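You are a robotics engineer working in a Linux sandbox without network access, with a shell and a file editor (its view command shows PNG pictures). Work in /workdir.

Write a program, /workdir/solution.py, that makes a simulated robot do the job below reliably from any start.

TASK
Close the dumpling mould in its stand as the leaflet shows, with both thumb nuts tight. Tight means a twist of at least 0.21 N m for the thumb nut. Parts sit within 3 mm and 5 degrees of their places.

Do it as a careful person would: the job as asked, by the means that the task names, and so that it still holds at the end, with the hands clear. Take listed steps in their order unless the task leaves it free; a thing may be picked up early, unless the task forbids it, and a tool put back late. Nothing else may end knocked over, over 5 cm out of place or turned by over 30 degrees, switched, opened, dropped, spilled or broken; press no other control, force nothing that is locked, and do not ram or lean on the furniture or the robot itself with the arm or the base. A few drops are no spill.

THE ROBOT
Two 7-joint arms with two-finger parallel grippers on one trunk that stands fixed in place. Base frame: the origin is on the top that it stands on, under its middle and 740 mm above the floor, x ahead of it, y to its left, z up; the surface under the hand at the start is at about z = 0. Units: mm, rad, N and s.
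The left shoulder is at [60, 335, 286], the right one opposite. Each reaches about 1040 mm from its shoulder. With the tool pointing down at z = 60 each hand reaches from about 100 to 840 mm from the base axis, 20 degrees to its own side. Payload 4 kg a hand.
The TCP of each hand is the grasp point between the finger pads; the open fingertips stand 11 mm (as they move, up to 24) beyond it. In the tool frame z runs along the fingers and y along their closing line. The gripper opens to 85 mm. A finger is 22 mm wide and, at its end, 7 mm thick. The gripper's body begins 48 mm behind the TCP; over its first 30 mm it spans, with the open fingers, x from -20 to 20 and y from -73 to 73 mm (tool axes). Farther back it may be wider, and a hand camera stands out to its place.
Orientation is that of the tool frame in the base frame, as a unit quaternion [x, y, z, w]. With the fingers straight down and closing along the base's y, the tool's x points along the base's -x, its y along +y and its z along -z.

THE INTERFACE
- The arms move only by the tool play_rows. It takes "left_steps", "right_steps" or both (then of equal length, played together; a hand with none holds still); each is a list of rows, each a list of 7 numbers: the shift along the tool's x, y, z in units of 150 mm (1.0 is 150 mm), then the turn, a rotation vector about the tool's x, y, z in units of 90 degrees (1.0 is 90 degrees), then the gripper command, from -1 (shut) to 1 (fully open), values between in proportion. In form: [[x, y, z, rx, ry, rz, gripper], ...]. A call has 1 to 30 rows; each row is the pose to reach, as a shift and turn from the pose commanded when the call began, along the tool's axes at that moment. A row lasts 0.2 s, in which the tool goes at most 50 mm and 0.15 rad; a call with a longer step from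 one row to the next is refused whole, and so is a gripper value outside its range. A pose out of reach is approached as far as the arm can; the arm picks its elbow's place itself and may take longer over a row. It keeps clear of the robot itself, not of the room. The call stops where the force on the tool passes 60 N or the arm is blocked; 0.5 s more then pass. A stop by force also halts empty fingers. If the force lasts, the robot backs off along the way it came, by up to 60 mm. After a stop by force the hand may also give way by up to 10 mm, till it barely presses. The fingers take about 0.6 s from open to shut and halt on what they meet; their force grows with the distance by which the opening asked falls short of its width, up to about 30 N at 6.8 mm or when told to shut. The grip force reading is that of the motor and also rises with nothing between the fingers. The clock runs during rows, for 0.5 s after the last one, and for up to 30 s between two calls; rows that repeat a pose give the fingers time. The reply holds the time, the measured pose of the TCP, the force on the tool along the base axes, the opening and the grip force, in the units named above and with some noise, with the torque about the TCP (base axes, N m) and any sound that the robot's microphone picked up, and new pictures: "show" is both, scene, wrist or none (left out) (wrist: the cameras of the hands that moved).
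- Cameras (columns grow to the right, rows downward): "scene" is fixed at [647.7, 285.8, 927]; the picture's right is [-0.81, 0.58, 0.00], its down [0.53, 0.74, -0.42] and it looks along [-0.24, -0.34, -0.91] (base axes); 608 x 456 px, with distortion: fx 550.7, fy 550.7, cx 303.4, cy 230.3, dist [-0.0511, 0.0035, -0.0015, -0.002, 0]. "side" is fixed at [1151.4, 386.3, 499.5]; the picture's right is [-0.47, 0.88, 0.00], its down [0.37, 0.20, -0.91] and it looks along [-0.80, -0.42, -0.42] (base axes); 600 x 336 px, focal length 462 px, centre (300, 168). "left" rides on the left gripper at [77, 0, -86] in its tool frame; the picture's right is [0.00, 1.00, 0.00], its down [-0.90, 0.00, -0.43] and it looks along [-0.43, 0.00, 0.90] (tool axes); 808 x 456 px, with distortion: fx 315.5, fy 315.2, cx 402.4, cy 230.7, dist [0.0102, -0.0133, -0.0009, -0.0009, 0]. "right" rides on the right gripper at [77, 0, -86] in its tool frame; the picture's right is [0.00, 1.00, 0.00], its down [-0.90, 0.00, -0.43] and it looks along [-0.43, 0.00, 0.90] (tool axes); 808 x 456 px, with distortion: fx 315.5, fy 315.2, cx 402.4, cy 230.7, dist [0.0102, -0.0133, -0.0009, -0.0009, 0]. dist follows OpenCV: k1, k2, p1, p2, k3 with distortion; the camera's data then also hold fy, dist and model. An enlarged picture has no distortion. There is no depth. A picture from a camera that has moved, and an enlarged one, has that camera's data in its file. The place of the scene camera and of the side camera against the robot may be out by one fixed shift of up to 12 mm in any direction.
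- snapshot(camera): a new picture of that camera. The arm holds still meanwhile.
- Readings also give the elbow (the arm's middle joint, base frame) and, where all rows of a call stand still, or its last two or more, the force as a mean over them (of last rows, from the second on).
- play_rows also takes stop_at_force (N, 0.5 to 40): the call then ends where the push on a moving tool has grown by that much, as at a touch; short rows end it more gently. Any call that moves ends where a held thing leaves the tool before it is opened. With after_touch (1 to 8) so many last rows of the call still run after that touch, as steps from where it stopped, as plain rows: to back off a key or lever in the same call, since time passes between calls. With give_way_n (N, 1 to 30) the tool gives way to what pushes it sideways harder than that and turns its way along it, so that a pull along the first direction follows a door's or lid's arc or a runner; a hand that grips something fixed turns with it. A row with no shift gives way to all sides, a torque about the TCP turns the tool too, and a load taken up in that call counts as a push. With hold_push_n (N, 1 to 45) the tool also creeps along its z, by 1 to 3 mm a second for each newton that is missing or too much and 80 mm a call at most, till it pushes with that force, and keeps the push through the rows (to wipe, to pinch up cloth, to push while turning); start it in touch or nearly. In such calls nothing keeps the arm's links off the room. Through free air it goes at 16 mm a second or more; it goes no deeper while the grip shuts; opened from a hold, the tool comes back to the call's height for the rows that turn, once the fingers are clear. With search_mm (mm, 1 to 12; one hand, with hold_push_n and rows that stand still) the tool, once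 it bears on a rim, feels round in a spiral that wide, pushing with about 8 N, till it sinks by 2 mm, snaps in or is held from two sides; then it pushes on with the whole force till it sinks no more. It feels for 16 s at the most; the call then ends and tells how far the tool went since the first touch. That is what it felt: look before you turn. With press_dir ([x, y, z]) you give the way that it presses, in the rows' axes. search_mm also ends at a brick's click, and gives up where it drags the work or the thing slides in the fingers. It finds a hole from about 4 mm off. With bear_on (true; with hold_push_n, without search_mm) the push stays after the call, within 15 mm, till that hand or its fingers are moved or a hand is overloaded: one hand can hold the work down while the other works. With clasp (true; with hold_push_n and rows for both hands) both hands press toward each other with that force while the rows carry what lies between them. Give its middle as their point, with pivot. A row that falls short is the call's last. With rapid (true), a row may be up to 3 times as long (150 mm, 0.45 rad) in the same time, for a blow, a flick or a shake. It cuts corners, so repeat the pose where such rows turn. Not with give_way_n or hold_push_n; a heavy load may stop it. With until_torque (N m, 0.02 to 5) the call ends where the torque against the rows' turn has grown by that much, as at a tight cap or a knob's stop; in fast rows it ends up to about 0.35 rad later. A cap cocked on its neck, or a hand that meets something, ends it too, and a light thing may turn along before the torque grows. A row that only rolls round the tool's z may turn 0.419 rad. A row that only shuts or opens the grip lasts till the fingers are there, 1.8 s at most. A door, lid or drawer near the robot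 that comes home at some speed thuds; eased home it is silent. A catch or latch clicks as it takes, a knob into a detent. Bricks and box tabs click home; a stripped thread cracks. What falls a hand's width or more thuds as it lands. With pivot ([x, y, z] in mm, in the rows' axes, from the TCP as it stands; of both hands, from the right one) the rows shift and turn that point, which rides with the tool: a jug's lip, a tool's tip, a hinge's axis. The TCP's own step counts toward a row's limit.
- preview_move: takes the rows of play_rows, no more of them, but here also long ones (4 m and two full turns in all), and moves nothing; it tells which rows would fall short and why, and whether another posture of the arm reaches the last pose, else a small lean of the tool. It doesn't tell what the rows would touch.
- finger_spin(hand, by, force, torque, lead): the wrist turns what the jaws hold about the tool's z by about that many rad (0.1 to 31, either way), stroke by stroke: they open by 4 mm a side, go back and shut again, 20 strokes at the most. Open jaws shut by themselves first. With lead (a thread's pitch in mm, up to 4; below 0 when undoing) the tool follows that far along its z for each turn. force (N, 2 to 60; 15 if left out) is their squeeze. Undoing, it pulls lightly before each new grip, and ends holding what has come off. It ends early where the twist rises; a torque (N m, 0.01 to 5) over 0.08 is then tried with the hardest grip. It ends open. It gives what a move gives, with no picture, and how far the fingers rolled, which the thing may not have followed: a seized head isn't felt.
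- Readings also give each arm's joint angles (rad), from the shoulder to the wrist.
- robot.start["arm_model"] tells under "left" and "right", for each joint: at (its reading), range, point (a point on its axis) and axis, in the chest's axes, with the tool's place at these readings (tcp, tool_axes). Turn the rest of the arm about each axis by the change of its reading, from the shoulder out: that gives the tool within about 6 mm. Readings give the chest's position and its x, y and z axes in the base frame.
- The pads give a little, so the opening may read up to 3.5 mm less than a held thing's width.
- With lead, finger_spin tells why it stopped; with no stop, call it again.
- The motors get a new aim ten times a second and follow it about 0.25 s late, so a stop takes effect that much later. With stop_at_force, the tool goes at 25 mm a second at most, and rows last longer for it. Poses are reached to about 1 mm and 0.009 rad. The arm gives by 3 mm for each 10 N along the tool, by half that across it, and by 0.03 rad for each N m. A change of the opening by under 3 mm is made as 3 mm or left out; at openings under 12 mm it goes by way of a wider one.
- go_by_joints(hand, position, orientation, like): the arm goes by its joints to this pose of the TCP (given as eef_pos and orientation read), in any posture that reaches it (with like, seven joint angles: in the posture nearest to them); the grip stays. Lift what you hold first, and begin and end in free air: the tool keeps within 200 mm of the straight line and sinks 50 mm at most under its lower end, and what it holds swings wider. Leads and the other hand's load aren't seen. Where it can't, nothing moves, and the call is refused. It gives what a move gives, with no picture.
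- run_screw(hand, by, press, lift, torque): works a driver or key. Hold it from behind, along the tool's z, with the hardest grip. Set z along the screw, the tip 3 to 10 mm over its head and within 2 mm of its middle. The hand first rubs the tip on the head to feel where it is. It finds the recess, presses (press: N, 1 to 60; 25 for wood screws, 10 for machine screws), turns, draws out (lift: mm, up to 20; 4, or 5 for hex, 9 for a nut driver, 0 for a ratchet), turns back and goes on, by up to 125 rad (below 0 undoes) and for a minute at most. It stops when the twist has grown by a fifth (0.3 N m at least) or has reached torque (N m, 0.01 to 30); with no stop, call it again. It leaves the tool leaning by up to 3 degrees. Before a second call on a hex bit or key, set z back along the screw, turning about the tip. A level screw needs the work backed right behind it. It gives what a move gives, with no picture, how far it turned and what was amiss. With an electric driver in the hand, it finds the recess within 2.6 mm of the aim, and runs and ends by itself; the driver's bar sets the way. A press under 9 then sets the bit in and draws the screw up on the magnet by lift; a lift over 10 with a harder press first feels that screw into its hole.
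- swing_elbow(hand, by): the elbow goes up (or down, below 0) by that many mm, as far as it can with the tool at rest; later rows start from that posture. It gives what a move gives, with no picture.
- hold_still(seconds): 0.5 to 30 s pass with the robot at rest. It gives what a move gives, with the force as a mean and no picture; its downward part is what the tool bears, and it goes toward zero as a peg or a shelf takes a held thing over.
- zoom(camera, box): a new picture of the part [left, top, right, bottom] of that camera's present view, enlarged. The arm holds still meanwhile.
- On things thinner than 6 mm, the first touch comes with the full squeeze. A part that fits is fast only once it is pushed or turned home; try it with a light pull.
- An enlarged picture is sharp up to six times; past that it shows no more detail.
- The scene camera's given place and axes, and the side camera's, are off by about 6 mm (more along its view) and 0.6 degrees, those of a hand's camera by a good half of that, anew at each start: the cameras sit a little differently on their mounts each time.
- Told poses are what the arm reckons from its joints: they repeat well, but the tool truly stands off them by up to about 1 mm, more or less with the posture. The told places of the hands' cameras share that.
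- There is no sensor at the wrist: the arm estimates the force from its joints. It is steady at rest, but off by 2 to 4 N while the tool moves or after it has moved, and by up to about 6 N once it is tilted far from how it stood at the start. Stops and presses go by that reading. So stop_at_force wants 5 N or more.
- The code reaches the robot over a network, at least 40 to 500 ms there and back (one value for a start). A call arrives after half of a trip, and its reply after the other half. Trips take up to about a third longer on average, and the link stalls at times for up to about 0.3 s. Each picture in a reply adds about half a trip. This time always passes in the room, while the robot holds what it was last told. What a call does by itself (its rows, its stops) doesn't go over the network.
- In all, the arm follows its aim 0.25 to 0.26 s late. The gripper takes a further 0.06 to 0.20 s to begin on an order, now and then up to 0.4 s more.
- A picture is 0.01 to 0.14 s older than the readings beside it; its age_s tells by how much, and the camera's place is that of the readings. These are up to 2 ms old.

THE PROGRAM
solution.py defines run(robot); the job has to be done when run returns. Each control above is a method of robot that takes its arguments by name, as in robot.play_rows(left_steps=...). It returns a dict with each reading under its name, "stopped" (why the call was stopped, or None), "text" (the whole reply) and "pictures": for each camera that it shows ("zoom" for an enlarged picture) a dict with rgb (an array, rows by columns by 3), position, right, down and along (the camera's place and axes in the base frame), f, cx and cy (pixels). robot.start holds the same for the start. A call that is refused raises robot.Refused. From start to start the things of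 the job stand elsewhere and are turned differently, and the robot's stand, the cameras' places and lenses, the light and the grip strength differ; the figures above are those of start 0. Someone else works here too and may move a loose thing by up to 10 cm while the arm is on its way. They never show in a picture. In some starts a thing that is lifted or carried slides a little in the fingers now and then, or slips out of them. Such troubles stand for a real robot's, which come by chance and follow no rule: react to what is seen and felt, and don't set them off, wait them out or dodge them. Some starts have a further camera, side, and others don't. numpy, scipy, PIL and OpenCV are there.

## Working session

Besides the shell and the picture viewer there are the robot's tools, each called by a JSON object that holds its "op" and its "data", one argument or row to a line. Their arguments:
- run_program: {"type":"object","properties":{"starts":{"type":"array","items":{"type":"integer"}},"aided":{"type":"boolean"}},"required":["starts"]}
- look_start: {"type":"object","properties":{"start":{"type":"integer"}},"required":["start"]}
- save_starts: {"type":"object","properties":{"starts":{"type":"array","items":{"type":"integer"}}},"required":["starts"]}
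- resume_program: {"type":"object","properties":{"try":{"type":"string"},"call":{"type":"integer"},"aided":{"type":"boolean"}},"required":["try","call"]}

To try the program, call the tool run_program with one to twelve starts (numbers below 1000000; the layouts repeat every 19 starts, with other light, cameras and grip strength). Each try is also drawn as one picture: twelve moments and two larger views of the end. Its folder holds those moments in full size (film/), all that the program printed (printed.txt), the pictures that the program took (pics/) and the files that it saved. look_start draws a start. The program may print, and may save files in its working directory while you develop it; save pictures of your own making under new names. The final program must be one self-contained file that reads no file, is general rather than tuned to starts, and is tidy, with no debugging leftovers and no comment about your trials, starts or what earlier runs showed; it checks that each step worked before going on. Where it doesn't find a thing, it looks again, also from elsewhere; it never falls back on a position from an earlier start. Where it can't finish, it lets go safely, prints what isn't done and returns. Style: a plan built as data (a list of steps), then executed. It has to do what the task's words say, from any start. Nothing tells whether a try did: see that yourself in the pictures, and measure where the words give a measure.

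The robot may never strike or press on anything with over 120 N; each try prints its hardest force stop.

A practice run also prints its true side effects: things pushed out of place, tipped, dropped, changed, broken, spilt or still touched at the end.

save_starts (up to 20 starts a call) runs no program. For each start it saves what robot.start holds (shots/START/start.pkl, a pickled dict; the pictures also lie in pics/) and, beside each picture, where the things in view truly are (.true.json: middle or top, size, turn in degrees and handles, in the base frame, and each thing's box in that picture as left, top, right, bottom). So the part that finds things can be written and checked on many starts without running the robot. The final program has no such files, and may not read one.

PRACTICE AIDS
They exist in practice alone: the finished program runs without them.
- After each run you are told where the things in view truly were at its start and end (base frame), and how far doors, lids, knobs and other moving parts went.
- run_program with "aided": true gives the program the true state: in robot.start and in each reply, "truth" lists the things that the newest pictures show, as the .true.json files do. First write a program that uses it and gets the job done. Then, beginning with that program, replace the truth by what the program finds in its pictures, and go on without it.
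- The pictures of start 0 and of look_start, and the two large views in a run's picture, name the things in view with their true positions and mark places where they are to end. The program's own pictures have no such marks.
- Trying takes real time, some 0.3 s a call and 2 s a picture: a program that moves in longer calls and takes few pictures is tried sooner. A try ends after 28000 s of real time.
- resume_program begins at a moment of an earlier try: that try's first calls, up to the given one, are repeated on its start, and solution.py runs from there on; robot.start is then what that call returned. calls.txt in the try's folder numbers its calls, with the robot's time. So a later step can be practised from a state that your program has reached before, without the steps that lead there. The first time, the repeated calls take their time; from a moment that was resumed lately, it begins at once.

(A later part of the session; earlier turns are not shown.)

```bash
cd /workdir/dev; cat src/1_*.py src/2_*.py
```

```text
"""Close the dumpling mould in its stand and tighten both thumb nuts.

The parts are found by their colours and placed by fitting their outlines to
pictures from the hand cameras, which are first calibrated on the stand.
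Lengths are in mm, angles in rad; a pose is a 4 x 4 matrix in the base frame.
"""
import itertools
import math
from collections import namedtuple
from dataclasses import dataclass
from functools import cached_property, lru_cache

import cv2
import numpy as np
from numpy.linalg import inv, norm
from scipy.ndimage import gaussian_filter
from scipy.optimize import least_squares
from scipy.spatial.transform import Rotation

DEG = math.pi / 180
DOWN = np.diag([-1.0, 1.0, -1.0, 1.0])
HALF_TURN = np.diag([-1.0, -1.0, 1.0, 1.0])


class Trouble(Exception):
    """Something went wrong that a fresh attempt at the step may mend."""


# ---------------------------------------------------------------- geometry

def pose(x=0.0, y=0.0, z=0.0, yaw=0.0):
    c, s = math.cos(yaw), math.sin(yaw)
    return np.array([[c, -s, 0, x], [s, c, 0, y], [0, 0, 1, z], [0, 0, 0, 1.0]])


def twist(six):
    """The pose made of a shift and a rotation vector."""
    result = pose(*six[:3])
    result[:3, :3] = Rotation.from_rotvec(six[3:]).as_matrix()
    return result


def untwist(frame):
    return np.r_[frame[:3, 3], Rotation.from_matrix(frame[:3, :3]).as_rotvec()]


def turn(x=0.0, y=0.0, z=0.0):
    return twist([0, 0, 0, x, y, z])


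def apply(frame, points):
    return np.asarray(points, float) @ frame[:3, :3].T + frame[:3, 3]


def wrap(angle):
    return (angle + math.pi) % (2 * math.pi) - math.pi


def yaw_of(frame):
    return math.atan2(frame[1, 0] - frame[0, 1], frame[0, 0] + frame[1, 1])


def tilt_of(frame):
    return math.acos(np.clip(frame[2, 2], -1, 1))


def apart(a, b):
    """Distance between two poses, seen from above."""
    return norm(a[:2, 3] - b[:2, 3])


def ring(x, y, z, radius, count):
    angles = np.arange(count) * 2 * math.pi / count
    return [(x + radius * math.cos(a), y + radius * math.sin(a), z) for a in angles]


def border(half_x, half_y, z, count_x, count_y):
    """Points round a level rectangle."""
    xs, ys = np.linspace(-half_x, half_x, count_x), np.linspace(-half_y, half_y, count_y)
    return [(x, y, z) for x in xs for y in ys if abs(x) == half_x or abs(y) == half_y]


class Solid:
    """An upright box, or the cylinder within it, in the frame of its owner."""

    def __init__(self, xs, ys, zs, cylinder=False):
        self.low, self.high = np.array([sorted(xs), sorted(ys), sorted(zs)], float).T
        self.middle, self.half = (self.low + self.high) / 2, (self.high - self.low) / 2
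        self.cylinder = cylinder

    def grown(self, margin):
        return Solid(*zip(self.low - margin, self.high + margin), self.cylinder)

    @cached_property
    def corners(self):
        if self.cylinder:
            return np.vstack([ring(*self.middle[:2], z, self.half[0], 20) for z in (self.low[2], self.high[2])])
        return np.array(list(itertools.product(*zip(self.low, self.high))))

    def grid(self, spacing):
        """Points all over the surface."""
        counts = np.ceil(2 * self.half / spacing).astype(int) + 1
        unit = np.array(list(itertools.product(*[np.linspace(-1, 1, n) for n in counts])))
        unit = unit[np.abs(unit).max(1) == 1]
        if self.cylinder:
            unit[:, :2] /= np.maximum(norm(unit[:, :2], axis=1), 1)[:, None]
        return self.middle + unit * self.half

    def distance(self, points):
        out = np.abs(points - self.middle) - self.half
        if self.cylinder:
            out = np.c_[norm(points[:, :2] - self.middle[:2], axis=1) - self.half[0], out[:, 2]]
        return norm(np.maximum(out, 0), axis=1) + np.minimum(out.max(1), 0)

    def hides(self, eye, points):
        rays = points - eye
        rays[np.abs(rays) < 1e-9] = 1e-9
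        a, b = (self.low - eye) / rays, (self.high - eye) / rays
        enter, leave = np.minimum(a, b).max(1), np.maximum(a, b).min(1)
        if self.cylinder:
            offset, flat = eye[:2] - self.middle[:2], (rays[:, :2] ** 2).sum(1)
            nearest = -(rays[:, :2] @ offset) / flat
            chord = nearest ** 2 - (offset @ offset - self.half[0] ** 2) / flat
            chord = np.where(chord > 0, np.sqrt(np.abs(chord)), -1.0)
            enter, leave = np.maximum(enter, nearest - chord), np.minimum(leave, nearest + chord)
        return np.maximum(enter, 0) < np.minimum(leave, 1 - 1.0 / norm(rays, axis=1)) - 0.003


Body = namedtuple("Body", "frame solids")


def grown(bodies, margin):
    return [Body(frame, [solid.grown(margin) for solid in solids]) for frame, solids in bodies]


def clearance(points, bodies):
    """The least distance from the points to the bodies."""
    least = math.inf
    for frame, solids in bodies:
        local = apply(inv(frame), points)
        least = min(least, *(solid.distance(local).min() for solid in solids))
    return least


def rod(x, radius, zs):
    return Solid((x - radius, x + radius), (-radius, radius), zs, cylinder=True)


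# Edges are arrays whose rows hold a point and the direction of the edge there.

def line(a, b, spacing):
    a, b = np.array(a, float), np.array(b, float)
    length = norm(b - a)
    along = np.linspace(1.5, length - 1.5, max(2, round(length / spacing)))[:, None]
    return np.c_[a + along * (b - a) / length, np.tile((b - a) / length, (len(along), 1))]


def rectangle(x, y, z, half_x, half_y, spacing):
    corners = [(x + i * half_x, y + j * half_y, z) for i, j in ((-1, -1), (1, -1), (1, 1), (-1, 1))]
    return np.vstack([line(corners[k - 1], corners[k], spacing) for k in range(4)])


def circle(x, z, radius, count):
    out = np.array(ring(0, 0, 0, 1, count))
    return np.c_[out * radius + (x, 0, z), np.cross((0, 0, 1), out)]


def outline(box, rounding, eye, spacing):
    """The silhouette of a box with rounded edges, running anticlockwise as seen."""
    half, lines = box.half - rounding, []
    for k, a, b in itertools.product(range(3), (-1, 1), (-1, 1)):
        along, first, second = np.roll(np.eye(3), -k, axis=0) * [[1], [a], [b]]
        middle = box.middle + (first + second) * half
        sight = eye - middle
        if (sight @ first > rounding) == (sight @ second > rounding):
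            continue
        out = np.cross(along, sight)
        out *= np.sign(out @ (first + second)) / norm(out)
        along = along * np.sign(np.cross(along, sight) @ out) * (half[k] - rounding / 2)
        lines.append(line(middle + rounding * out - along, middle + rounding * out + along, spacing))
    return np.vstack(lines)


def flanks(cylinder, eye, spacing):
    """The two straight sides of a cylinder's silhouette."""
    sight = eye[:2] - cylinder.middle[:2]
    spread = math.acos(min(1.0, cylinder.half[0] / norm(sight)))
    lines = []
    for angle in math.atan2(sight[1], sight[0]) + np.array([-spread, spread]):
        xy = cylinder.middle[:2] + cylinder.half[0] * np.array([math.cos(angle), math.sin(angle)])
        lines.append(line((*xy, cylinder.low[2]), (*xy, cylinder.high[2]), spacing))
    return np.vstack(lines)


# ---------------------------------------------------------------- the things
# Each thing's frame lies in the middle of its underside. The stand's x runs
# from the pink mark to the blue one; a half's x points out of its cavity.

FLOOR, RIM, SHOULDER, STUD_TOP = 14.0, 25.2, 66.0, 82.0
STUD_X, PLATE_THICKNESS, HALF_THICKNESS = 52.0, 6.0, 26.0
LEAFLET_SLANT = 62 * DEG
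NUT_WIDTH = 30
CLOCK = np.arange(12) * 30 * DEG

BASE = Solid((-85, 85), (-60, 60), (0, FLOOR))
BLOCK = Solid((-13, 13), (-26, 26), (0, 52))
SLAB = Solid((-68, 68), (-28, 28), (0, PLATE_THICKNESS))
KNURL = rod(0, 14.6, (5, 17))
STUDS = [rod(x, 4, (SHOULDER, STUD_TOP - 1)) for x in (-STUD_X, STUD_X)]
MARKS = {"pink": (-16, -46), "blue": (16, -46)}
POSTS = [rod(x, 8, (FLOOR, STUD_TOP)) for x in (-STUD_X, STUD_X)]

TABLE = Body(np.eye(4), [Solid((-2000, 2000), (-2000, 2000), (-100, 0))])

# A way to pinch a part: the point between the pads with the turn of the hand, the part's width
# there, how far the fingertips go beyond the point, and whether it can be seated when held so.
Pinch = namedtuple("Pinch", "frame width reach cost seats")


@dataclass(frozen=True, eq=False)
class Shape:
    """What is known beforehand about a kind of thing."""

    name: str
    solids: list        # the room that it takes up, its main solid first
    edges: callable     # its edges as seen from a point
    probes: list        # (colour, weight, points) groups that tell where it may stand
    period: float       # the turn after which it looks the same, 0 for a round thing
    colour: str = None
    figure: list = ()   # solids that make up its silhouette
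    pinches: list = ()
    twins: list = ()    # other poses in which it looks much the same from above
    is_half: bool = False

    @cached_property
    def points(self):
        return np.vstack([solid.grid(7) for solid in self.solids])


def stand_edges(eye):
    edges = [outline(BASE, 4.1, eye, 4), rectangle(0, 0, RIM, 26.8, 26.8, 5),
             rectangle(0, 0, RIM, 32.7, 32.7, 5)]
    edges += [rectangle(x, y, FLOOR, 13, 8, 3) for x, y in MARKS.values()]
    for stud in STUDS:
        edges += [circle(stud.middle[0], SHOULDER, 8, 20), flanks(stud, eye, 4)]
    return np.vstack(edges)


def half_edges(eye):
    edges = outline(BLOCK, 1.25, eye, 1.5)
    x, y, z = edges[:, 0], np.abs(edges[:, 1]), edges[:, 2]
    return edges[~((x > 11) & (((y < 16) & (z > 50)) | ((y > 18.5) & (y < 24))))]


def plate_edges(eye):
    return np.vstack([rectangle(0, 0, 5.8, 68, 28, 4), circle(-STUD_X, 5.8, 4.9, 24),
                      circle(STUD_X, 5.8, 4.9, 24), circle(0, 32, 21, 20),
                      circle(0, 32, 18, 20), circle(0, 25, 10.9, 20)])


def nut_edges(eye):
    if eye[2] < 0:
        return np.vstack([circle(0, 5.4, 14, 40), circle(0, -0.2, 9, 48), circle(0, -0.2, 4.35, 16)])
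    return np.vstack([circle(0, 17.2, 14, 48), circle(0, 17.2, 4.35, 32)])


def half_shape(colour):
    probes = [(colour, 2.0, border(10, 23, 4, 2, 3) + border(10, 23, 49, 2, 2)),
              ("table", 0.3, border(35, 48, 0, 3, 4))]
    figure = [Solid((-13, -1), (-26, 26), (0, 52)), Solid((-13, 13), (-26, 26), (0, 24))]
    figure += [Solid((-13, x), (side * y, side * 26), (0, 52)) for x, y in ((5, 10), (13, 15)) for side in (-1, 1)]
    pinches = [Pinch(pose(0, 0, 26, yaw), 52, 6, 0, True) for yaw in CLOCK[::6]]
    pinches += [Pinch(pose(0, y, 26, yaw), 27, 9, 1.5, False) for y in (-14, 14) for yaw in CLOCK[3::6]]
    return Shape(f"{colour} half", [BLOCK], half_edges, probes, math.pi, colour, figure, pinches, [HALF_TURN], True)


def on_leaflet(xs, heights):
    return [(x, h * math.cos(LEAFLET_SLANT), h * math.sin(LEAFLET_SLANT)) for x in xs for h in heights]


STAND = Shape(
    "stand",
    [Solid((-82, 82), (-57, 57), (0, FLOOR - 0.5)), Solid((-32.2, 32.2), (-32.2, 32.2), (0, RIM - 0.5))]
    + [rod(x, 7.8, (0, SHOULDER - 0.3)) for x in (-STUD_X, STUD_X)]
    + [rod(x, 3.5, (0, STUD_TOP)) for x in (-STUD_X, STUD_X)],
    stand_edges,
    [("dark", 1.0, border(79, 54, 12, 6, 5)), ("table", 0.7, border(95, 70, 6, 6, 5))],
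    math.pi)
PINK, BLUE = half_shape("pink"), half_shape("blue")
PLATE = Shape(
    "funnel plate",
    [Solid((-68, 68), (-28, 28), (0, 5.5)), rod(0, 20.7, (0, 24.5))],
    plate_edges,
    [("light", 1.0, border(64, 24, 6, 7, 3)), ("table", 1.0, border(75, 35, 5, 7, 4))],
    math.pi, "light", [SLAB, rod(0, 21, (0, 32))],
    [Pinch(pose(0, 0, 21, yaw), 42, 10, 0.8 * abs(math.cos(yaw)), True) for yaw in CLOCK])
NUT = Shape(
    "thumb nut", [KNURL, rod(0, 9, (0, 5))], nut_edges,
    [("brass", 1.0, ring(0, 0, 16, 10.5, 12)), ("table", 0.7, ring(0, 0, 10, 23, 12))],
    0, "brass", [KNURL, rod(0, 9, (0, 5))],
    [Pinch(pose(0, 0, 11, yaw), NUT_WIDTH, 4, 0, True) for yaw in CLOCK],
    [pose(z=17) @ DOWN])
LEAFLET = Shape(
    "leaflet", [Solid((-220, 220), (0, 110), (0, 305))], None,
    [("table", 1.0, [(x, -14, 0) for x in np.linspace(-195, 195, 9)]),
     ("table", 0.3, [(x, y, 0) for x in (-226, 226) for y in (0, 15)]),
     ("light", 1.0, on_leaflet(np.linspace(-198, 198, 9), (12, 146, 262))),
     ("dark", 1.0, on_leaflet((74, 174), (32,)) + on_leaflet((74, 124, 174), (106,))
      + on_leaflet((-66, -6, 14), (52,)))],
    2 * math.pi)


def body(shape, frame):
    """A thing's solids at its place."""
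    if shape is LEAFLET:
        frame = frame @ turn(x=LEAFLET_SLANT - math.pi / 2)
    return Body(frame, shape.solids)


def finger_tip(opening):
    """How far the fingertips stand beyond the TCP."""
    return 24 - 54 * (1 - math.sqrt(1 - ((opening / 2 - 5) / 57) ** 2))


def gripper(opening):
    """The gripper's solids in the tool frame."""
    inner, tip = opening / 2, finger_tip(opening)
    solids = [Solid((-21, 21), (-42, 42), (-80, -47))]
    for side in (-1, 1):
        for half_x, ys, zs in ((11, (0.3, 7.5), (-38, 0)), (9, (7, 14), (-38, -11)),
                               (14, (-2, 24), (-60, -37)), (16, (10, 42), (-85, -44))):
            solids.append(Solid((-half_x, half_x), [side * (inner + y) for y in ys], np.add(zs, tip)))
    return solids


WRIST = [Solid((45, 100), (-25, 25), (-125, -66)), Solid((30, 100), (-50, 50), (-210, -125)),
         rod(0, 55, (-370, -80))]
MAST = [Solid((-200, 25), (-35, 35), (0, 900)), rod(55, 70, (0, 130))]
COLUMN = [rod(0, 70, (0, 450))]
```

```bash
cd /workdir/dev; cat src/3_*.py
```

```text
# ---------------------------------------------------------------- seeing

Fit = namedtuple("Fit", "frame quality count matches")


class View:
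    """One picture, its camera, and the bodies known to block its sight."""

    def __init__(self, picture, mount=None, blockers=()):
        self.picture, self.mount, self.blockers = picture, mount, list(blockers)
        self.rgb = np.asarray(picture["rgb"], np.float32)
        u, _, v = np.linalg.svd(np.array([picture[k] for k in ("right", "down", "along")], float).T)
        self.told = pose(*picture["position"])
        self.told[:3, :3] = u @ v
        self.camera = self.told if mount is None else self.told @ twist(mount)

    @property
    def eye(self):
        return self.camera[:3, 3]

    def project(self, points, camera=None):
        """Pixels of points; those that the lens can't see land far outside."""
        local = apply(inv(self.camera if camera is None else camera), points)
        x, y = (local[..., k] / np.maximum(local[..., 2], 1e-3) for k in (0, 1))
        lens = self.picture
        k1, k2, p1, p2, k3 = lens.get("dist", (0, 0, 0, 0, 0))
        r = np.minimum(x * x + y * y, 2.6)
        swell = 1 + r * (k1 + r * (k2 + r * k3))
        u = x * swell + 2 * p1 * x * y + p2 * (r + 2 * x * x)
        v = y * swell + 2 * p2 * x * y + p1 * (r + 2 * y * y)
        pixels = np.stack([lens["f"] * u + lens["cx"], lens.get("fy", lens["f"]) * v + lens["cy"]], -1)
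        return np.where((r < 2.6)[..., None], pixels, -1e4)

    @cached_property
    def shade(self):
        return cv2.GaussianBlur(16 * np.sqrt(self.rgb), (0, 0), 0.7)

    @cached_property
    def colours(self):
        """For each colour a map from 0 to 1, judged against the table's own tan."""
        level = np.log(cv2.GaussianBlur(self.rgb, (0, 0), 0.8) + 8)
        red, blue, bright = level[..., 0] - level[..., 1], level[..., 2] - level[..., 1], level[..., 1]
        tan = (red > -0.03) & (red < 0.3) & (blue < -0.13) & (blue > -0.45)
        if tan.mean() > 0.02:
            red, blue, bright = (m - np.median(m[tan]) for m in (red, blue, bright))

        def ramp(value, none, full):
            return np.clip((value - none) / (full - none), 0, 1)

        grey = ramp(blue, 0.06, 0.13) * ramp(blue, 0.6, 0.45) * ramp(red, 0.25, 0.1)
        brass = ramp(blue, -0.15, -0.4)
        glare = ramp(bright, 0.3, 0.45) * cv2.dilate(brass, np.ones((41, 41)))
        return {"table": ramp(np.abs(blue), 0.15, 0.08) * ramp(np.abs(red), 0.25, 0.15),
                "dark": grey * ramp(bright, -0.2, -0.45),
                "light": np.maximum(grey * ramp(bright, -0.65, -0.4), ramp(bright, 0.35, 0.5) * (1 - brass)),
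                "pink": ramp(red, 0.15, 0.55) * ramp(blue, 0.05, 0.25),
                "blue": ramp(blue, 0.35, 0.6) * ramp(red, -0.1, -0.27),
                "brass": np.maximum(brass, glare)}

    def mask(self, bodies):
        """1 where none of the bodies covers the picture, else 0."""
        clear = np.ones(self.rgb.shape[:2], np.float32)
        for frame, solids in bodies:
            for solid in solids:
                pixels = self.project(apply(frame, solid.grid(max(solid.half) / 3)))
                pixels = pixels[pixels[:, 0] > -9e3]
                if len(pixels) > 2:
                    cv2.fillConvexPoly(clear, cv2.convexHull(pixels.round().astype(np.int32)), 0)
        return clear

    def read(self, image, points):
        """The image's values where the points appear, 0 outside it."""
        return sample(image, self.project(points))

    def sees(self, points, bodies=()):
        pixels = self.project(points)
        seen = ((pixels > 3) & (pixels < np.array(self.rgb.shape[1::-1]) - 4)).all(1)
        for frame, solids in [*self.blockers, *bodies]:
            eye, local = apply(inv(frame), self.eye), apply(inv(frame), points)
            for solid in solids:
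                seen &= ~solid.hides(eye, local)
        return seen

    def share(self, colour, points):
        """How much of the colour shows at the points in sight; None if few are."""
        seen = self.sees(points)
        if seen.mean() < 0.4:
            return None
        return float(self.read(self.colours[colour], points[seen][None]).mean())


def sample(image, pixels):
    return cv2.remap(image, pixels.astype(np.float32), None, cv2.INTER_LINEAR)


def search(shape, views, around, radius, cell, known=(), count=1):
    """The likeliest places (score, pose) of a thing standing on the table."""
    span = max(norm(np.array(points)[:, :2], axis=1).max() for _, _, points in shape.probes)
    size, pad = 2 * math.ceil(radius / cell) + 1, math.ceil(span / cell) + 1
    axis = (np.arange(size + 2 * pad) - size // 2 - pad) * cell
    xs, ys = np.meshgrid(around[0] + axis, around[1] + axis, indexing="ij")
    masks = [view.mask([*view.blockers, *known]) for view in views]
    layers = {}
    for colour, z in {(colour, p[2]) for colour, _, points in shape.probes for p in points}:
        points = np.stack([xs, ys, np.full(xs.shape, z)], -1)
        total, weight = 0.02 * 0.4, 0.02
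        for view, mask in zip(views, masks):
            both = view.read(np.dstack([view.colours[colour] * mask, mask]), points)
            total, weight = total + both[..., 0], weight + both[..., 1]
        layers[colour, z] = cv2.GaussianBlur(total / weight, (0, 0), 0.8)

    best, best_yaw = np.zeros((size, size)), np.zeros((size, size))
    turns = max(1, math.ceil(shape.period / min(10 * DEG, 1.5 * cell / span)))
    for yaw in np.arange(turns) * shape.period / turns:
        score = 1.0
        for colour, weight, points in shape.probes:
            cells = np.round(apply(pose(yaw=yaw), points)[:, :2] / cell).astype(int) + pad
            total = sum(layers[colour, p[2]][i:i + size, j:j + size] for p, (i, j) in zip(points, cells))
            score = score * (total / len(points)) ** weight
        best_yaw[score > best] = yaw
        best = np.maximum(best, score)

    xs, ys, places = xs[pad:-pad, pad:-pad], ys[pad:-pad, pad:-pad], []
    for _ in range(count):
        at = np.unravel_index(best.argmax(), best.shape)
        places.append((float(best[at]), pose(xs[at], ys[at], 0, best_yaw[at])))
        best[np.hypot(xs - xs[at], ys - ys[at]) < 0.9 * span] = 0
    return places


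def find_edges(image, pixels, normals, reach, signed):
    """Offsets along the normals to the edges nearby, and how strong these are."""
    steps = np.arange(-reach - 1.5, reach + 1.51, 0.5)
    lanes = pixels[:, None] + normals[:, None] * steps[:, None]
    side = (normals[:, ::-1] * (1, -1))[:, None]
    profile = sum(sample(image, lanes + k * side) for k in (-1, 0, 1)) / 3
    change = profile[:, :-2] - profile[:, 2:]
    change, steps = (np.maximum(change, 0) if signed else norm(change, axis=2)), steps[1:-1]
    before, here, after = change[:, :-2], change[:, 1:-1], change[:, 2:]
    merit = here * (here >= before) * (here >= after) * np.exp(-(steps[1:-1] / reach) ** 2)
    at = np.arange(len(pixels)), merit.argmax(1)
    bend = np.minimum(before[at] - 2 * here[at] + after[at], -1e-6)
    offsets = steps[1:-1][at[1]] + 0.25 * np.clip((before[at] - after[at]) / bend, -1, 1)
    return offsets, here[at] * (merit[at] > 0)


def fit(shape, view, guess, spread, known=(), reach=4.0):
    """Move a thing's edges onto the picture's; spread is the doubt about the guess."""
    spread, state = np.array(spread, float), np.zeros(6)
    schedule = [reach]
    while schedule[-1] > 0.5:
        schedule.append(schedule[-1] * 0.7)
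    for reach in schedule + schedule[-1:]:
        frame = guess @ twist(state)
        edges = shape.edges(apply(inv(frame), view.eye))
        others = [] if shape.is_half else [body(shape, frame)]
        edges = edges[view.sees(apply(frame, edges[:, :3]), [*known, *others])]
        if len(edges) < 15:
            return Fit(frame, 0.0, 0, None)
        points = edges[:, :3]
        pixels = view.project(apply(frame, points))
        along = view.project(apply(frame, points + 0.1 * edges[:, 3:])) - pixels
        normals = along[:, ::-1] * (-1, 1) / np.maximum(norm(along, axis=1), 1e-9)[:, None]
        scale = view.picture["f"] / norm(frame[:3, 3] - view.eye)
        by_colour = shape.is_half and reach > 0.9
        image = 100 * view.colours[shape.colour] if by_colour else view.shade
        offsets, strength = find_edges(image, pixels, normals, max(1.5, reach * scale), by_colour)
        trust = np.clip((strength - 1.5) / 5, 0, 1)
        slopes = np.stack([((view.project(apply(guess @ twist(state + nudge), points)) - pixels) * normals).sum(1)
                           for nudge in 1e-4 * np.eye(6)], 1) / 1e-4
        step, tolerance = np.zeros(6), max(0.4, 0.3 * reach * scale)
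        for width in (3, 2, 1, 1, 1):
            weights = trust / (1 + ((offsets - slopes @ step) / (width * tolerance)) ** 2) ** 2 / (1 + tolerance) ** 2
            step = np.linalg.solve(slopes.T @ (slopes * weights[:, None]) + np.diag(spread ** -2),
                                   slopes.T @ (weights * offsets) - state / spread ** 2)
        state += step
    good = (np.abs(offsets - slopes @ step) < 0.8) & (strength > 3)
    matches = points[good], (pixels + normals * offsets[:, None])[good], normals[good]
    return Fit(guess @ twist(state), float(good.mean()), int(good.sum()), matches)


def best_of(fits):
    return max(fits, key=lambda result: result.quality)


def calibrate(sightings):
    """The camera's error on its mount, from (view, fit) pairs of the standing stand."""
    first = sightings[0][1].frame
    spread = np.r_[[4.0] * 3, [0.4 * DEG] * 3, 20, 20, 0.4, 0.1, [0.25] * 3 * len(sightings)]

    def stand(x):
        return pose(*(x[6:9] + (*first[:2, 3], 0)), yaw_of(first) + x[9])

    def errors(x):
        parts = [x / spread]
        for (view, found), shift in zip(sightings, x[10:].reshape(-1, 3)):
            points, pixels, normals = found.matches
            seen = view.project(apply(stand(x), points) + shift, view.told @ twist(x[:6]))
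            parts.append(((seen - pixels) * normals).sum(1))
        return np.concatenate(parts)

    result = least_squares(errors, np.zeros(len(spread)), x_scale=spread)
    return result.x[:6], stand(result.x), float(np.sqrt(np.mean(result.fun ** 2)))


def marks_agree(view, stand):
    """Positive if the stand's marks show where this pose has them, negative if turned round."""
    total = 0.0
    for sign, frame in ((1, stand), (-1, stand @ HALF_TURN)):
        for colour, (x, y) in MARKS.items():
            total += sign * (view.share(colour, apply(frame, ring(x, y - 1, FLOOR, 4.5, 8))) or 0)
    return total


def shows_mouth(view, shape, frame):
    """Whether the camera, from behind a half with this pose, looks through the mouth of its cavity."""
    x, y, z = apply(inv(frame), view.eye) - (9, 0, 52)
    mouth = view.share(shape.colour, apply(frame, [(i, j, 52) for i in (8, 10) for j in (-5, 0, 5)]))
    cheeks = view.share(shape.colour, apply(frame, [(i, j, 52) for i in (-2, 4) for j in (-17.5, 17.5)]))
    if -x < max(0.27 * z, 0.8 * abs(y)) or mouth is None or cheeks is None:
        return False
    return cheeks > 0.55 and mouth < 0.3 * cheeks


def blot(shape, views, around, radius, heights, alike):
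    """The point (share, xyz) round which most of a part's colour shows, leaving out what looks alike."""
    axis = np.arange(-radius, radius + 1, 4.0)
    points = np.stack(np.meshgrid(around[0] + axis, around[1] + axis, heights, indexing="ij"), -1)
    votes = np.mean([view.read(view.colours[shape.colour] * view.mask([*view.blockers, *alike]),
                               points.reshape(len(axis), -1, 3)) for view in views], 0)
    votes = gaussian_filter(votes.reshape(points.shape[:3]) ** 2, shape.solids[0].half[1] / 8)
    at = np.unravel_index(votes.argmax(), votes.shape)
    return float(votes[at]), points[at]


class Silhouette:
    """What a picture shows of a part's colour, laid out on the level plane through its middle."""

    SIZE = 141

    def __init__(self, view, shape, middle, known, alike):
        self.eye, self.middle = view.eye, middle
        self.cell = 3.2 * norm(shape.solids[0].half) / self.SIZE
        axis = (np.arange(self.SIZE) - self.SIZE // 2) * self.cell
        points = middle + np.stack(np.meshgrid(axis, axis, 0), -1)[:, :, 0]
        self.weight = view.read(view.mask(alike), points)
        self.weight *= view.sees(points.reshape(-1, 3), known).reshape(self.weight.shape)
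        self.colour = self.weight * view.read(view.colours[shape.colour], points)
        self.area = self.colour.sum()

    def compare(self, hulls):
        """The areas that the picture and the hulls both cover, and that either covers."""
        cover = np.zeros_like(self.weight)
        for hull in hulls:
            rays = hull - self.eye
            flat = self.eye + rays * (self.middle[2] - self.eye[2]) / np.minimum(rays[:, 2:], -5) - self.middle
            corners = 16 * (flat[:, :2] / self.cell + self.SIZE // 2)
            cv2.fillConvexPoly(cover, cv2.convexHull(corners.astype(np.int32)), 1, shift=4)
        both = np.vdot(cover, self.colour)
        return both, self.area + np.vdot(cover, self.weight) - both


def overlap(shape, frame, silhouettes):
    """How well a part's pose agrees with the silhouettes, from 0 to 1."""
    hulls = [apply(frame, solid.corners) for solid in shape.figure]
    both, either = np.sum([silhouette.compare(hulls) for silhouette in silhouettes], 0)
    return float(both / max(either, 1.0))


def locate(shape, silhouettes, supports):
    """The (overlap, pose) of a part that may lie any way up, on one of the supports."""
    main = shape.solids[0]
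    foot, levers = pose(*-main.middle), np.r_[1, 1, 1, [1.3 / norm(main.half)] * 3]
    cube = [twist([0, 0, 0, *vector]) for vector in Rotation.create_group("O").as_rotvec()]

    def polish(score, frame, size):
        for nudge in np.vstack([np.diag(size * levers), np.diag(-size * levers)] * 2):
            trial = twist(nudge) @ frame
            trial[:3, 3] = frame[:3, 3] + nudge[:3]
            score, frame = max((score, frame), rate(trial), key=lambda pair: pair[0])
        return score, frame

    def rate(frame):
        return overlap(shape, frame @ foot, silhouettes), frame

    def winnow(frames, rounds):
        rated = [rate(frame) for frame in frames]
        for count, size in rounds:
            rated = [polish(*pair, size) for pair in sorted(rated, key=lambda pair: -pair[0])[:count]]
        return rated

    turns = [pose(yaw=k * 22.5 * DEG) @ side for k in range(4) for side in cube]
    turns += [twist([0, 0, 0, *vector]) for vector in Rotation.random(200, random_state=0).as_rotvec()]
    rough = winnow([pose(*silhouettes[0].middle) @ way for way in turns], ((48, 5), (24, 3), (10, 2), (5, 1)))
    best = max(rough, key=lambda pair: pair[0])[1]
    twins = winnow([best @ side for side in cube], ((8, 2), (8, 1), (8, 0.5)))
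    score, best = max(twins, key=lambda pair: pair[0] - 0.01 * min(
        5, abs(clearance(apply(pair[1] @ foot, shape.points), supports))))
    return score, best @ foot
```

```bash
cd /workdir/dev; cat src/4_*.py src/6_*.py
```

```text
# ---------------------------------------------------------------- the arms

ROW_UNITS = np.array([150.0] * 3 + [math.pi / 2] * 3)
CRUISE, WIDE_BERTH, BERTH, LIMB = 145.0, 25.0, 16.0, 66.0

# hold: the part's pose in the tool frame.
Load = namedtuple("Load", "shape hold grasp")


def heading(tool):
    return yaw_of(tool @ DOWN)


def raised(tool, height=CRUISE):
    return pose(z=max(0.0, height - tool[2, 3])) @ tool


def steep(tool):
    """The pose itself or, if it leans far, the upright one with the same heading."""
    return tool if tilt_of(tool @ DOWN) < 26 * DEG else pose(*tool[:3, 3], heading(tool)) @ DOWN


def blend(a, b, step=40.0, spin=None):
    """Tool poses a row apart from a to b, turning by spin about the vertical."""
    if spin is None:
        spin = wrap(heading(b) - heading(a))
    shift, lean = b[:3, 3] - a[:3, 3], untwist(inv(pose(yaw=spin) @ a) @ b)[3:]
    count = math.ceil(max(1, norm(shift) / step, (abs(spin) + norm(lean)) / 0.14))
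    poses = []
    for share in np.arange(1, count + 1) / count:
        poses.append(pose(yaw=share * spin) @ a @ turn(*(share * lean)))
        poses[-1][:3, 3] = a[:3, 3] + share * shift
    return poses


def rolls(tool, angle, step=0.2):
    count = max(1, math.ceil(abs(angle) / step))
    return [tool @ pose(yaw=angle * k / count) for k in range(1, count + 1)]


class Chain:
    """An arm's joints, to tell beforehand how it would stand at a pose."""

    def __init__(self, start, hand):
        model, chest = start["arm_model"][hand], pose(*start["chest position"])
        chest[:3, :3] = np.array(start["chest axes"]).T
        self.home, self.limits = np.array(model["at"]), np.array(model["range"])
        self.points, self.axes = apply(chest, model["point"]), np.array(model["axis"]) @ chest[:3, :3].T
        self.axes /= norm(self.axes, axis=1)[:, None]
        tool = pose(*model["tcp"])
        tool[:3, :3] = np.array(model["tool_axes"]).T
        self.tool, self.shoulder = chest @ tool, self.points[1]
        self.winding = round(-self.axes[6] @ self.tool[:3, 2])  # last joint's turn per turn of the heading

    def forward(self, joints):
        """The tool's pose, and each joint's place and axis."""
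        turns = Rotation.from_rotvec(self.axes * (joints - self.home)[:, None]).as_matrix()
        frame, points, axes = np.eye(4), [], []
        for point, axis, rotation in zip(self.points, self.axes, turns):
            points.append(frame[:3, :3] @ point + frame[:3, 3])
            axes.append(frame[:3, :3] @ axis)
            step = pose(*(point - rotation @ point))
            step[:3, :3] = rotation
            frame = frame @ step
        return frame @ self.tool, np.array(points), np.array(axes)

    def solve(self, joints, target, mobility=1.0):
        """Joint angles by the least motion from the given ones, the last joint unlimited.

        None if the pose is out of reach, or needs a wrist so straight that it might flip.
        """
        low, high = self.limits[:6].T + np.array([[0.05, 0.05, 0.05, 0.33, 0.05, 0.05], [-0.05] * 6])
        joints = joints.copy()
        for _ in range(60):
            tool, points, axes = self.forward(joints)
            error = np.r_[target[:3, 3] - tool[:3, 3], 300 * untwist(target @ inv(tool))[3:]]
            if norm(error) < 0.5:
                return joints if joints[5] > 0.08 + 0.5 * tilt_of(target @ DOWN) and abs(joints[4]) < 1.9 else None
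            slopes = np.vstack([np.cross(axes, tool[:3, 3] - points).T, 300 * axes.T]) * mobility
            error *= min(1, 120 / norm(error))
            joints += slopes.T @ np.linalg.solve(slopes @ slopes.T + 100 * np.eye(6), error) * mobility
            joints[:6] = np.clip(joints[:6], low, high)
        return None

    def posture(self, tool):
        """The joint angles for a pose with the elbow at its highest, or None."""
        joints, mobility = np.array([0, 0.7, 0, 1.4, 0, 1.0, 0]), np.array([1, 1, 0, 1, 1, 1, 1])
        nearby = self.shoulder + (tool[:3, 3] - self.shoulder) * 550 / norm(tool[:2, 3] - self.shoulder[:2])
        joints = self.solve(joints, pose(*nearby[:2], CRUISE, heading(tool)) @ DOWN, mobility)
        if joints is not None:
            joints[6] = wrap(joints[6])
            joints = self.solve(joints, tool, mobility)
        return joints

    def limbs(self, joints):
        """Points along the upper arm and the forearm."""
        shoulder, elbow, wrist = self.forward(joints)[1][[1, 3, 5]]
        return np.vstack([np.linspace(shoulder, elbow, 10), np.linspace(elbow, wrist, 10)])

    def droop(self, joints):
        """How much higher the elbow could stand with the tool at rest."""
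        elbow, wrist = self.forward(joints)[1][[3, 5]] - self.shoulder
        axis = wrist / norm(wrist)
        out = elbow - (elbow @ axis) * axis
        return norm(out) * norm(axis[:2]) - out[2]


class Arm:
    """One arm with its gripper and its camera."""

    def __init__(self, robot, hand):
        self.robot, self.hand, self.chain = robot, hand, Chain(robot.start, hand)
        self.note(robot.start)
        self.aim, self.opening, self.mount, self.load = self.tool, self.gap, None, None
        self.hitches = 0  # moves that failed since the arm last took up a plain posture
        x, y, _ = self.chain.shoulder
        self.berth = (x + 260, y + math.copysign(325, y), 380)
        self.neighbours = [Body(np.eye(4), MAST), Body(pose(x, -y), COLUMN)]

    def note(self, reply):
        self.tool = pose(*reply[f"{self.hand}_eef_pos"])
        self.tool[:3, :3] = Rotation.from_quat(reply[f"{self.hand}_orientation"]).as_matrix()
        self.joints = np.array(reply[f"{self.hand}_joint angles"])
        self.gap, self.torque = reply[f"{self.hand}_finger_gap"], reply[f"{self.hand}_ft_torque"][2]
        return reply.get("stopped")

    def rows(self, poses, openings):
        """The poses as rows; their turns count on past half a turn."""
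        rows, last = [], np.zeros(3)
        for frame, opening in zip(poses, openings):
            step = untwist(inv(self.aim) @ frame)
            if norm(step[3:] - last) > math.pi:
                step[3:] *= 1 - 2 * math.pi / norm(step[3:])
            rows.append([*(step / ROW_UNITS).tolist(), min(1.0, opening / 42.5 - 1)])
            last = step[3:]
        return {f"{self.hand}_steps": rows}

    def can_follow(self, poses):
        """Ask the robot whether it would get through the poses."""
        poses = poses[::-math.ceil(len(poses) / 30)][::-1]
        return "fall short" not in self.robot.preview_move(**self.rows(poses, [self.opening] * 30))["text"]

    def play(self, poses, openings=None, **guards):
        """Pass through poses that are a row apart; returns why it stopped, if it did."""
        openings = openings or [self.opening] * len(poses)
        self.opening = openings[-1]
        for first in range(0, len(poses), 21):
            batch = poses[first:first + 21]
            reply = self.robot.play_rows(**self.rows(batch, openings[first:]), **guards)
            stopped = self.note(reply)
            self.aim = self.tool if stopped else batch[-1]
            error = untwist(inv(self.aim) @ self.tool)
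            if norm(error[:3]) > 12 or norm(error[3:]) > 0.12:
                stopped = "it fell short of its goal"
                if "out of reach" in reply["text"]:
                    self.aim = self.tool
            if self.load and self.gap < self.load.grasp.width - 6:
                name, self.load = self.load.shape.name, None
                raise Trouble(f"the {name} slipped out of the fingers")
            if stopped:
                return stopped
        return None

    def follow(self, poses):
        """Move through free air, and keep the reckoned aim in step with the readings."""
        stopped = self.play(poses + poses[-1:])
        if stopped:
            self.hitches += 1
            raise Trouble(f"the {self.hand} arm was stopped: {stopped}")
        error = untwist(inv(self.aim) @ self.tool)
        shift, angle = norm(error[:3]), norm(error[3:])
        self.aim = self.aim @ twist(error * np.repeat([1 if shift > 1.6 else 0.35, 1 if angle > 0.015 else 0.35], 3))
        return shift

    def glide(self, target, step=40.0):
        """Go straight to a pose in free air."""
        for _ in range(3):
            if self.follow(blend(self.aim, target, step)) < 1.0:
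                break

    def feel(self, target, step=2.0):
        """Creep to a pose; False if something is in the way."""
        stopped = self.play(blend(self.aim, target, step) + [target], stop_at_force=9)
        return not stopped and norm(self.tool[:3, 3] - target[:3, 3]) < 3.0

    def grip(self, opening):
        self.opening = opening
        self.note(self.robot.play_rows(**{f"{self.hand}_steps": [[0.0] * 6 + [min(1.0, opening / 42.5 - 1)]]}))

    def lift_elbow(self):
        droop = self.chain.droop(self.joints)
        if droop > 30 and steep(self.aim) is self.aim:
            self.note(self.robot.swing_elbow(hand=self.hand, by=droop - 5))

    def unwind(self):
        """Rise high over everything and go by the joints to a plain posture at the arm's own side."""
        self.play(blend(self.aim, raised(self.aim, 420)))
        goal = raised(pose(*self.berth, math.pi) @ DOWN, 420)
        self.note(self.robot.go_by_joints(
            hand=self.hand, position=goal[:3, 3].tolist(), like=self.chain.posture(goal).tolist(),
            orientation=Rotation.from_matrix(goal[:3, :3]).as_quat().tolist()))
        self.aim, self.hitches = self.tool, 0

    def freer_way(self):
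        """The sense, 1 or -1, in which the heading can turn the farther."""
        return -self.chain.winding * math.copysign(1, self.joints[6])

    def roll(self, angle, step=0.2, **guards):
        """Turn the tool about its own axis, as far as the wrist allows; returns why it stopped, if it did."""
        leeway = self.chain.limits[6, 1] + self.chain.winding * self.joints[6] - 0.1
        return self.play(rolls(self.aim, np.clip(leeway, 0, angle), step), **guards)

    def regrip(self, target, width):
        """Let go of a nut, roll back to the target and take hold again."""
        poses = [self.aim, *rolls(self.aim, wrap(heading(self.aim) - heading(target))), target]
        if self.play(poses + [target] * 2, [width + 9] * len(poses) + [0, 0]) or abs(self.gap - width) > 2.5:
            raise Trouble("the fingers missed the nut")

    def look(self):
        picture = self.robot.snapshot(camera=self.hand)["pictures"][self.hand]
        return View(picture, self.mount, [Body(self.tool, gripper(self.gap))])

    def wrist_at(self, tool, bodies):
        """The last joint's angle at a pose; None if the arm can't stand so, clear of the bodies."""
        joints = self.chain.posture(tool)
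        if joints is None or clearance(self.chain.limbs(joints), bodies) < LIMB:
            return None
        return wrap(joints[6])


def strain(before, wrist, sweep=0.0):
    """What speaks against turning the last joint to an angle, and then by sweep to either side."""
    return 0.15 * abs(wrist - before) + max(0.0, abs(wrist) + sweep - 2.3)


def nearest_first(arm, yaws):
    return sorted(yaws, key=lambda yaw: abs(wrap(yaw - heading(arm.aim))))


@lru_cache(maxsize=None)
def hand_points(opening):
    return np.vstack([solid.grid(7) for solid in gripper(opening)] + [solid.grid(16) for solid in WRIST])


def cloud(tool, opening, load=None):
    """Points all over a hand and what it holds."""
    points = hand_points(round(opening))
    return apply(tool, np.vstack([points, apply(load.hold, load.shape.points)]) if load else points)


def room(tool, opening, bodies, load=None):
    """The least distance from a hand, and what it holds, to the bodies."""
    return clearance(cloud(tool, opening, load), bodies)


def routes(start, goal, spin):
    """Ways between two poses by the cruising height, the shortest first."""
    a, b = raised(start), raised(goal)
    vias = list(itertools.product((280, 400, 520), (-300, -150, 0, 150, 300), (CRUISE, 250, 380)))
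    vias += [(*a[:2, 3], b[2, 3]), (*b[:2, 3], a[2, 3]), (*a[:2, 3], 380), (*b[:2, 3], 380)]
    vias.sort(key=lambda via: norm(via - a[:3, 3]) + norm(via - b[:3, 3]))
    for points in [(a[:3, 3], b[:3, 3]), *zip(vias, vias)]:
        before, after = (pose(*(point - end[:3, 3])) @ steep(end) for point, end in zip(points, (a, b)))
        yield (blend(start, a) + blend(a, before) + blend(before, after, spin=spin)
               + blend(after, b) + blend(b, goal))


def clear_routes(arm, goal, bodies):
    """Lists of poses that take the arm to the goal clear of the bodies."""
    def stances(poses):
        joints, found = arm.joints, []
        for tool in poses[2::3] + poses[-1:]:
            joints = arm.chain.solve(joints, tool)
            if joints is None or clearance(arm.chain.limbs(joints), bodies) < least_limb:
                return None
            found.append(joints)
        return found

    def clear(poses):
        clouds = (cloud(tool, opening, arm.load) for tool in poses if tool[2, 3] > CRUISE - 1)
        return all(clearance(points, [thing]) > margin for points in clouds for thing, margin in margins)

    def margin_to(thing):
        at_ends = min(room(raised(tool), opening, [thing], arm.load) for tool in (arm.aim, goal))
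        return min(WIDE_BERTH if thing.solids is LEAFLET.solids else 10, 0.7 * at_ends - 0.5)

    opening = arm.gap if arm.load else arm.opening
    margins = [(thing, margin_to(thing)) for thing in bodies]
    least_limb = min(LIMB, clearance(arm.chain.limbs(arm.joints), bodies) - 3)
    spin = wrap(heading(goal) - heading(arm.aim))
    for number, poses in enumerate(routes(arm.aim, goal, spin)):
        found = clear(poses) and stances(poses)
        if found and abs(found[-1][6]) > math.pi:
            unwound = spin - arm.chain.winding * math.copysign(2 * math.pi, found[-1][6])
            poses = next(itertools.islice(routes(arm.aim, goal, unwound), number, None))
            found = clear(poses) and stances(poses)
        if found:
            yield [tool for tool, last in zip(poses, [arm.aim] + poses) if norm(tool - last) > 1e-6] or [goal]


def lowered(arm, route, bodies):
    """The same way with the load carried no higher than it needs to be."""
    def sunk(tool):
        points, height = cloud(tool, arm.gap, arm.load) - (0, 0, 8), tool[2, 3]
        while points[:, 2].min() > WIDE_BERTH and clearance(points, bodies) > BERTH:
            points, height = points - (0, 0, 8), height - 8
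        return height

    level = [tool for tool in [arm.aim, *route] if tool[2, 3] > CRUISE - 1]
    level = level[:1] + [tool for a, b in zip(level, level[1:]) for tool in blend(a, b, 21)]
    heights = [sunk(tool) for tool in level]
    stops = [pose(z=max(heights[max(0, k - 1):k + 2]) - tool[2, 3]) @ tool for k, tool in enumerate(level)]
    return [tool for a, b in zip([arm.aim, *stops], [*stops, route[-1]]) for tool in blend(a, b)]


# ---------------------------------------------------------------- the plan

PINK_HALF = Part("pink half", PINK, (-13.3, FLOOR, 0),
                 [(-11, RIM + 6), (-11, RIM - 5), (-11, FLOOR + 2), (-13.7, FLOOR + 2), (-13.7, FLOOR - 1)])
BLUE_HALF = Part("blue half", BLUE, (13, FLOOR, math.pi),
                 [(14.3, SHOULDER + 6), (14.3, SHOULDER - 7), (14.3, RIM + 6), (13, RIM + 3),
                  (13, RIM - 5), (13, FLOOR - 1)])
FUNNEL_PLATE = Part("funnel plate", PLATE, (0, SHOULDER, 0),
                    [(0, STUD_TOP + 5), (0, STUD_TOP - 6), (0, SHOULDER - 1)])
NUTS = [Part(f"thumb nut by the {colour} half", NUT, (x, SHOULDER + PLATE_THICKNESS, 0),
             [(x, STUD_TOP + 5), (x, STUD_TOP - 4.2)])
        for colour, x in (("pink", -STUD_X), ("blue", STUD_X))]

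PARTS = [PINK_HALF, BLUE_HALF, FUNNEL_PLATE, *NUTS]

# A step is done while its thing is in the cell's list named by record; it waits for its needs to be in place.
Step = namedtuple("Step", "task action thing record needs")

PLAN = [
    Step("find the stand", Cell.look_over, STAND, "found", []),
    Step("put the pink half in the stand", Cell.place, PINK_HALF, "seated", [STAND]),
    Step("slide the blue half down beside it", Cell.place, BLUE_HALF, "seated", [PINK_HALF]),
    Step("lay the funnel plate on", Cell.place, FUNNEL_PLATE, "seated", [PINK_HALF, BLUE_HALF]),
    Step("start the first thumb nut", Cell.place, NUTS[0], "seated", [FUNNEL_PLATE]),
    Step("start the second thumb nut", Cell.place, NUTS[1], "seated", [FUNNEL_PLATE]),
    Step("tighten the first thumb nut", Cell.tighten, NUTS[0], "tight", [NUTS[0]]),
    Step("tighten the second thumb nut", Cell.tighten, NUTS[1], "tight", [NUTS[1]]),
]
ATTEMPTS = 8


def run(robot):
    cell = Cell(robot, PARTS)
    attempts = {step.task: 0 for step in PLAN}

    def attempt(task, action, thing=None):
        try:
            action(cell, thing)
        except (Trouble, robot.Refused) as trouble:
            print(f"Could not {task}: {trouble}.")
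            return False
        return True

    def undone():
        return [step for step in PLAN if step.thing not in getattr(cell, step.record)]

    def is_ready(step):
        return attempts[step.task] < ATTEMPTS and all(need in cell.found + cell.seated for need in step.needs)

    while step := next(filter(is_ready, undone()), None):
        attempts[step.task] += 1
        if not attempt(step.task, step.action, step.thing):
            recovered = any(attempt("recover", Cell.recover) for _ in range(3))
            if not recovered:
                break
    attempt("take the hands clear", Cell.withdraw)
    for step in undone():
        print(f"Not done: {step.task}.")
```

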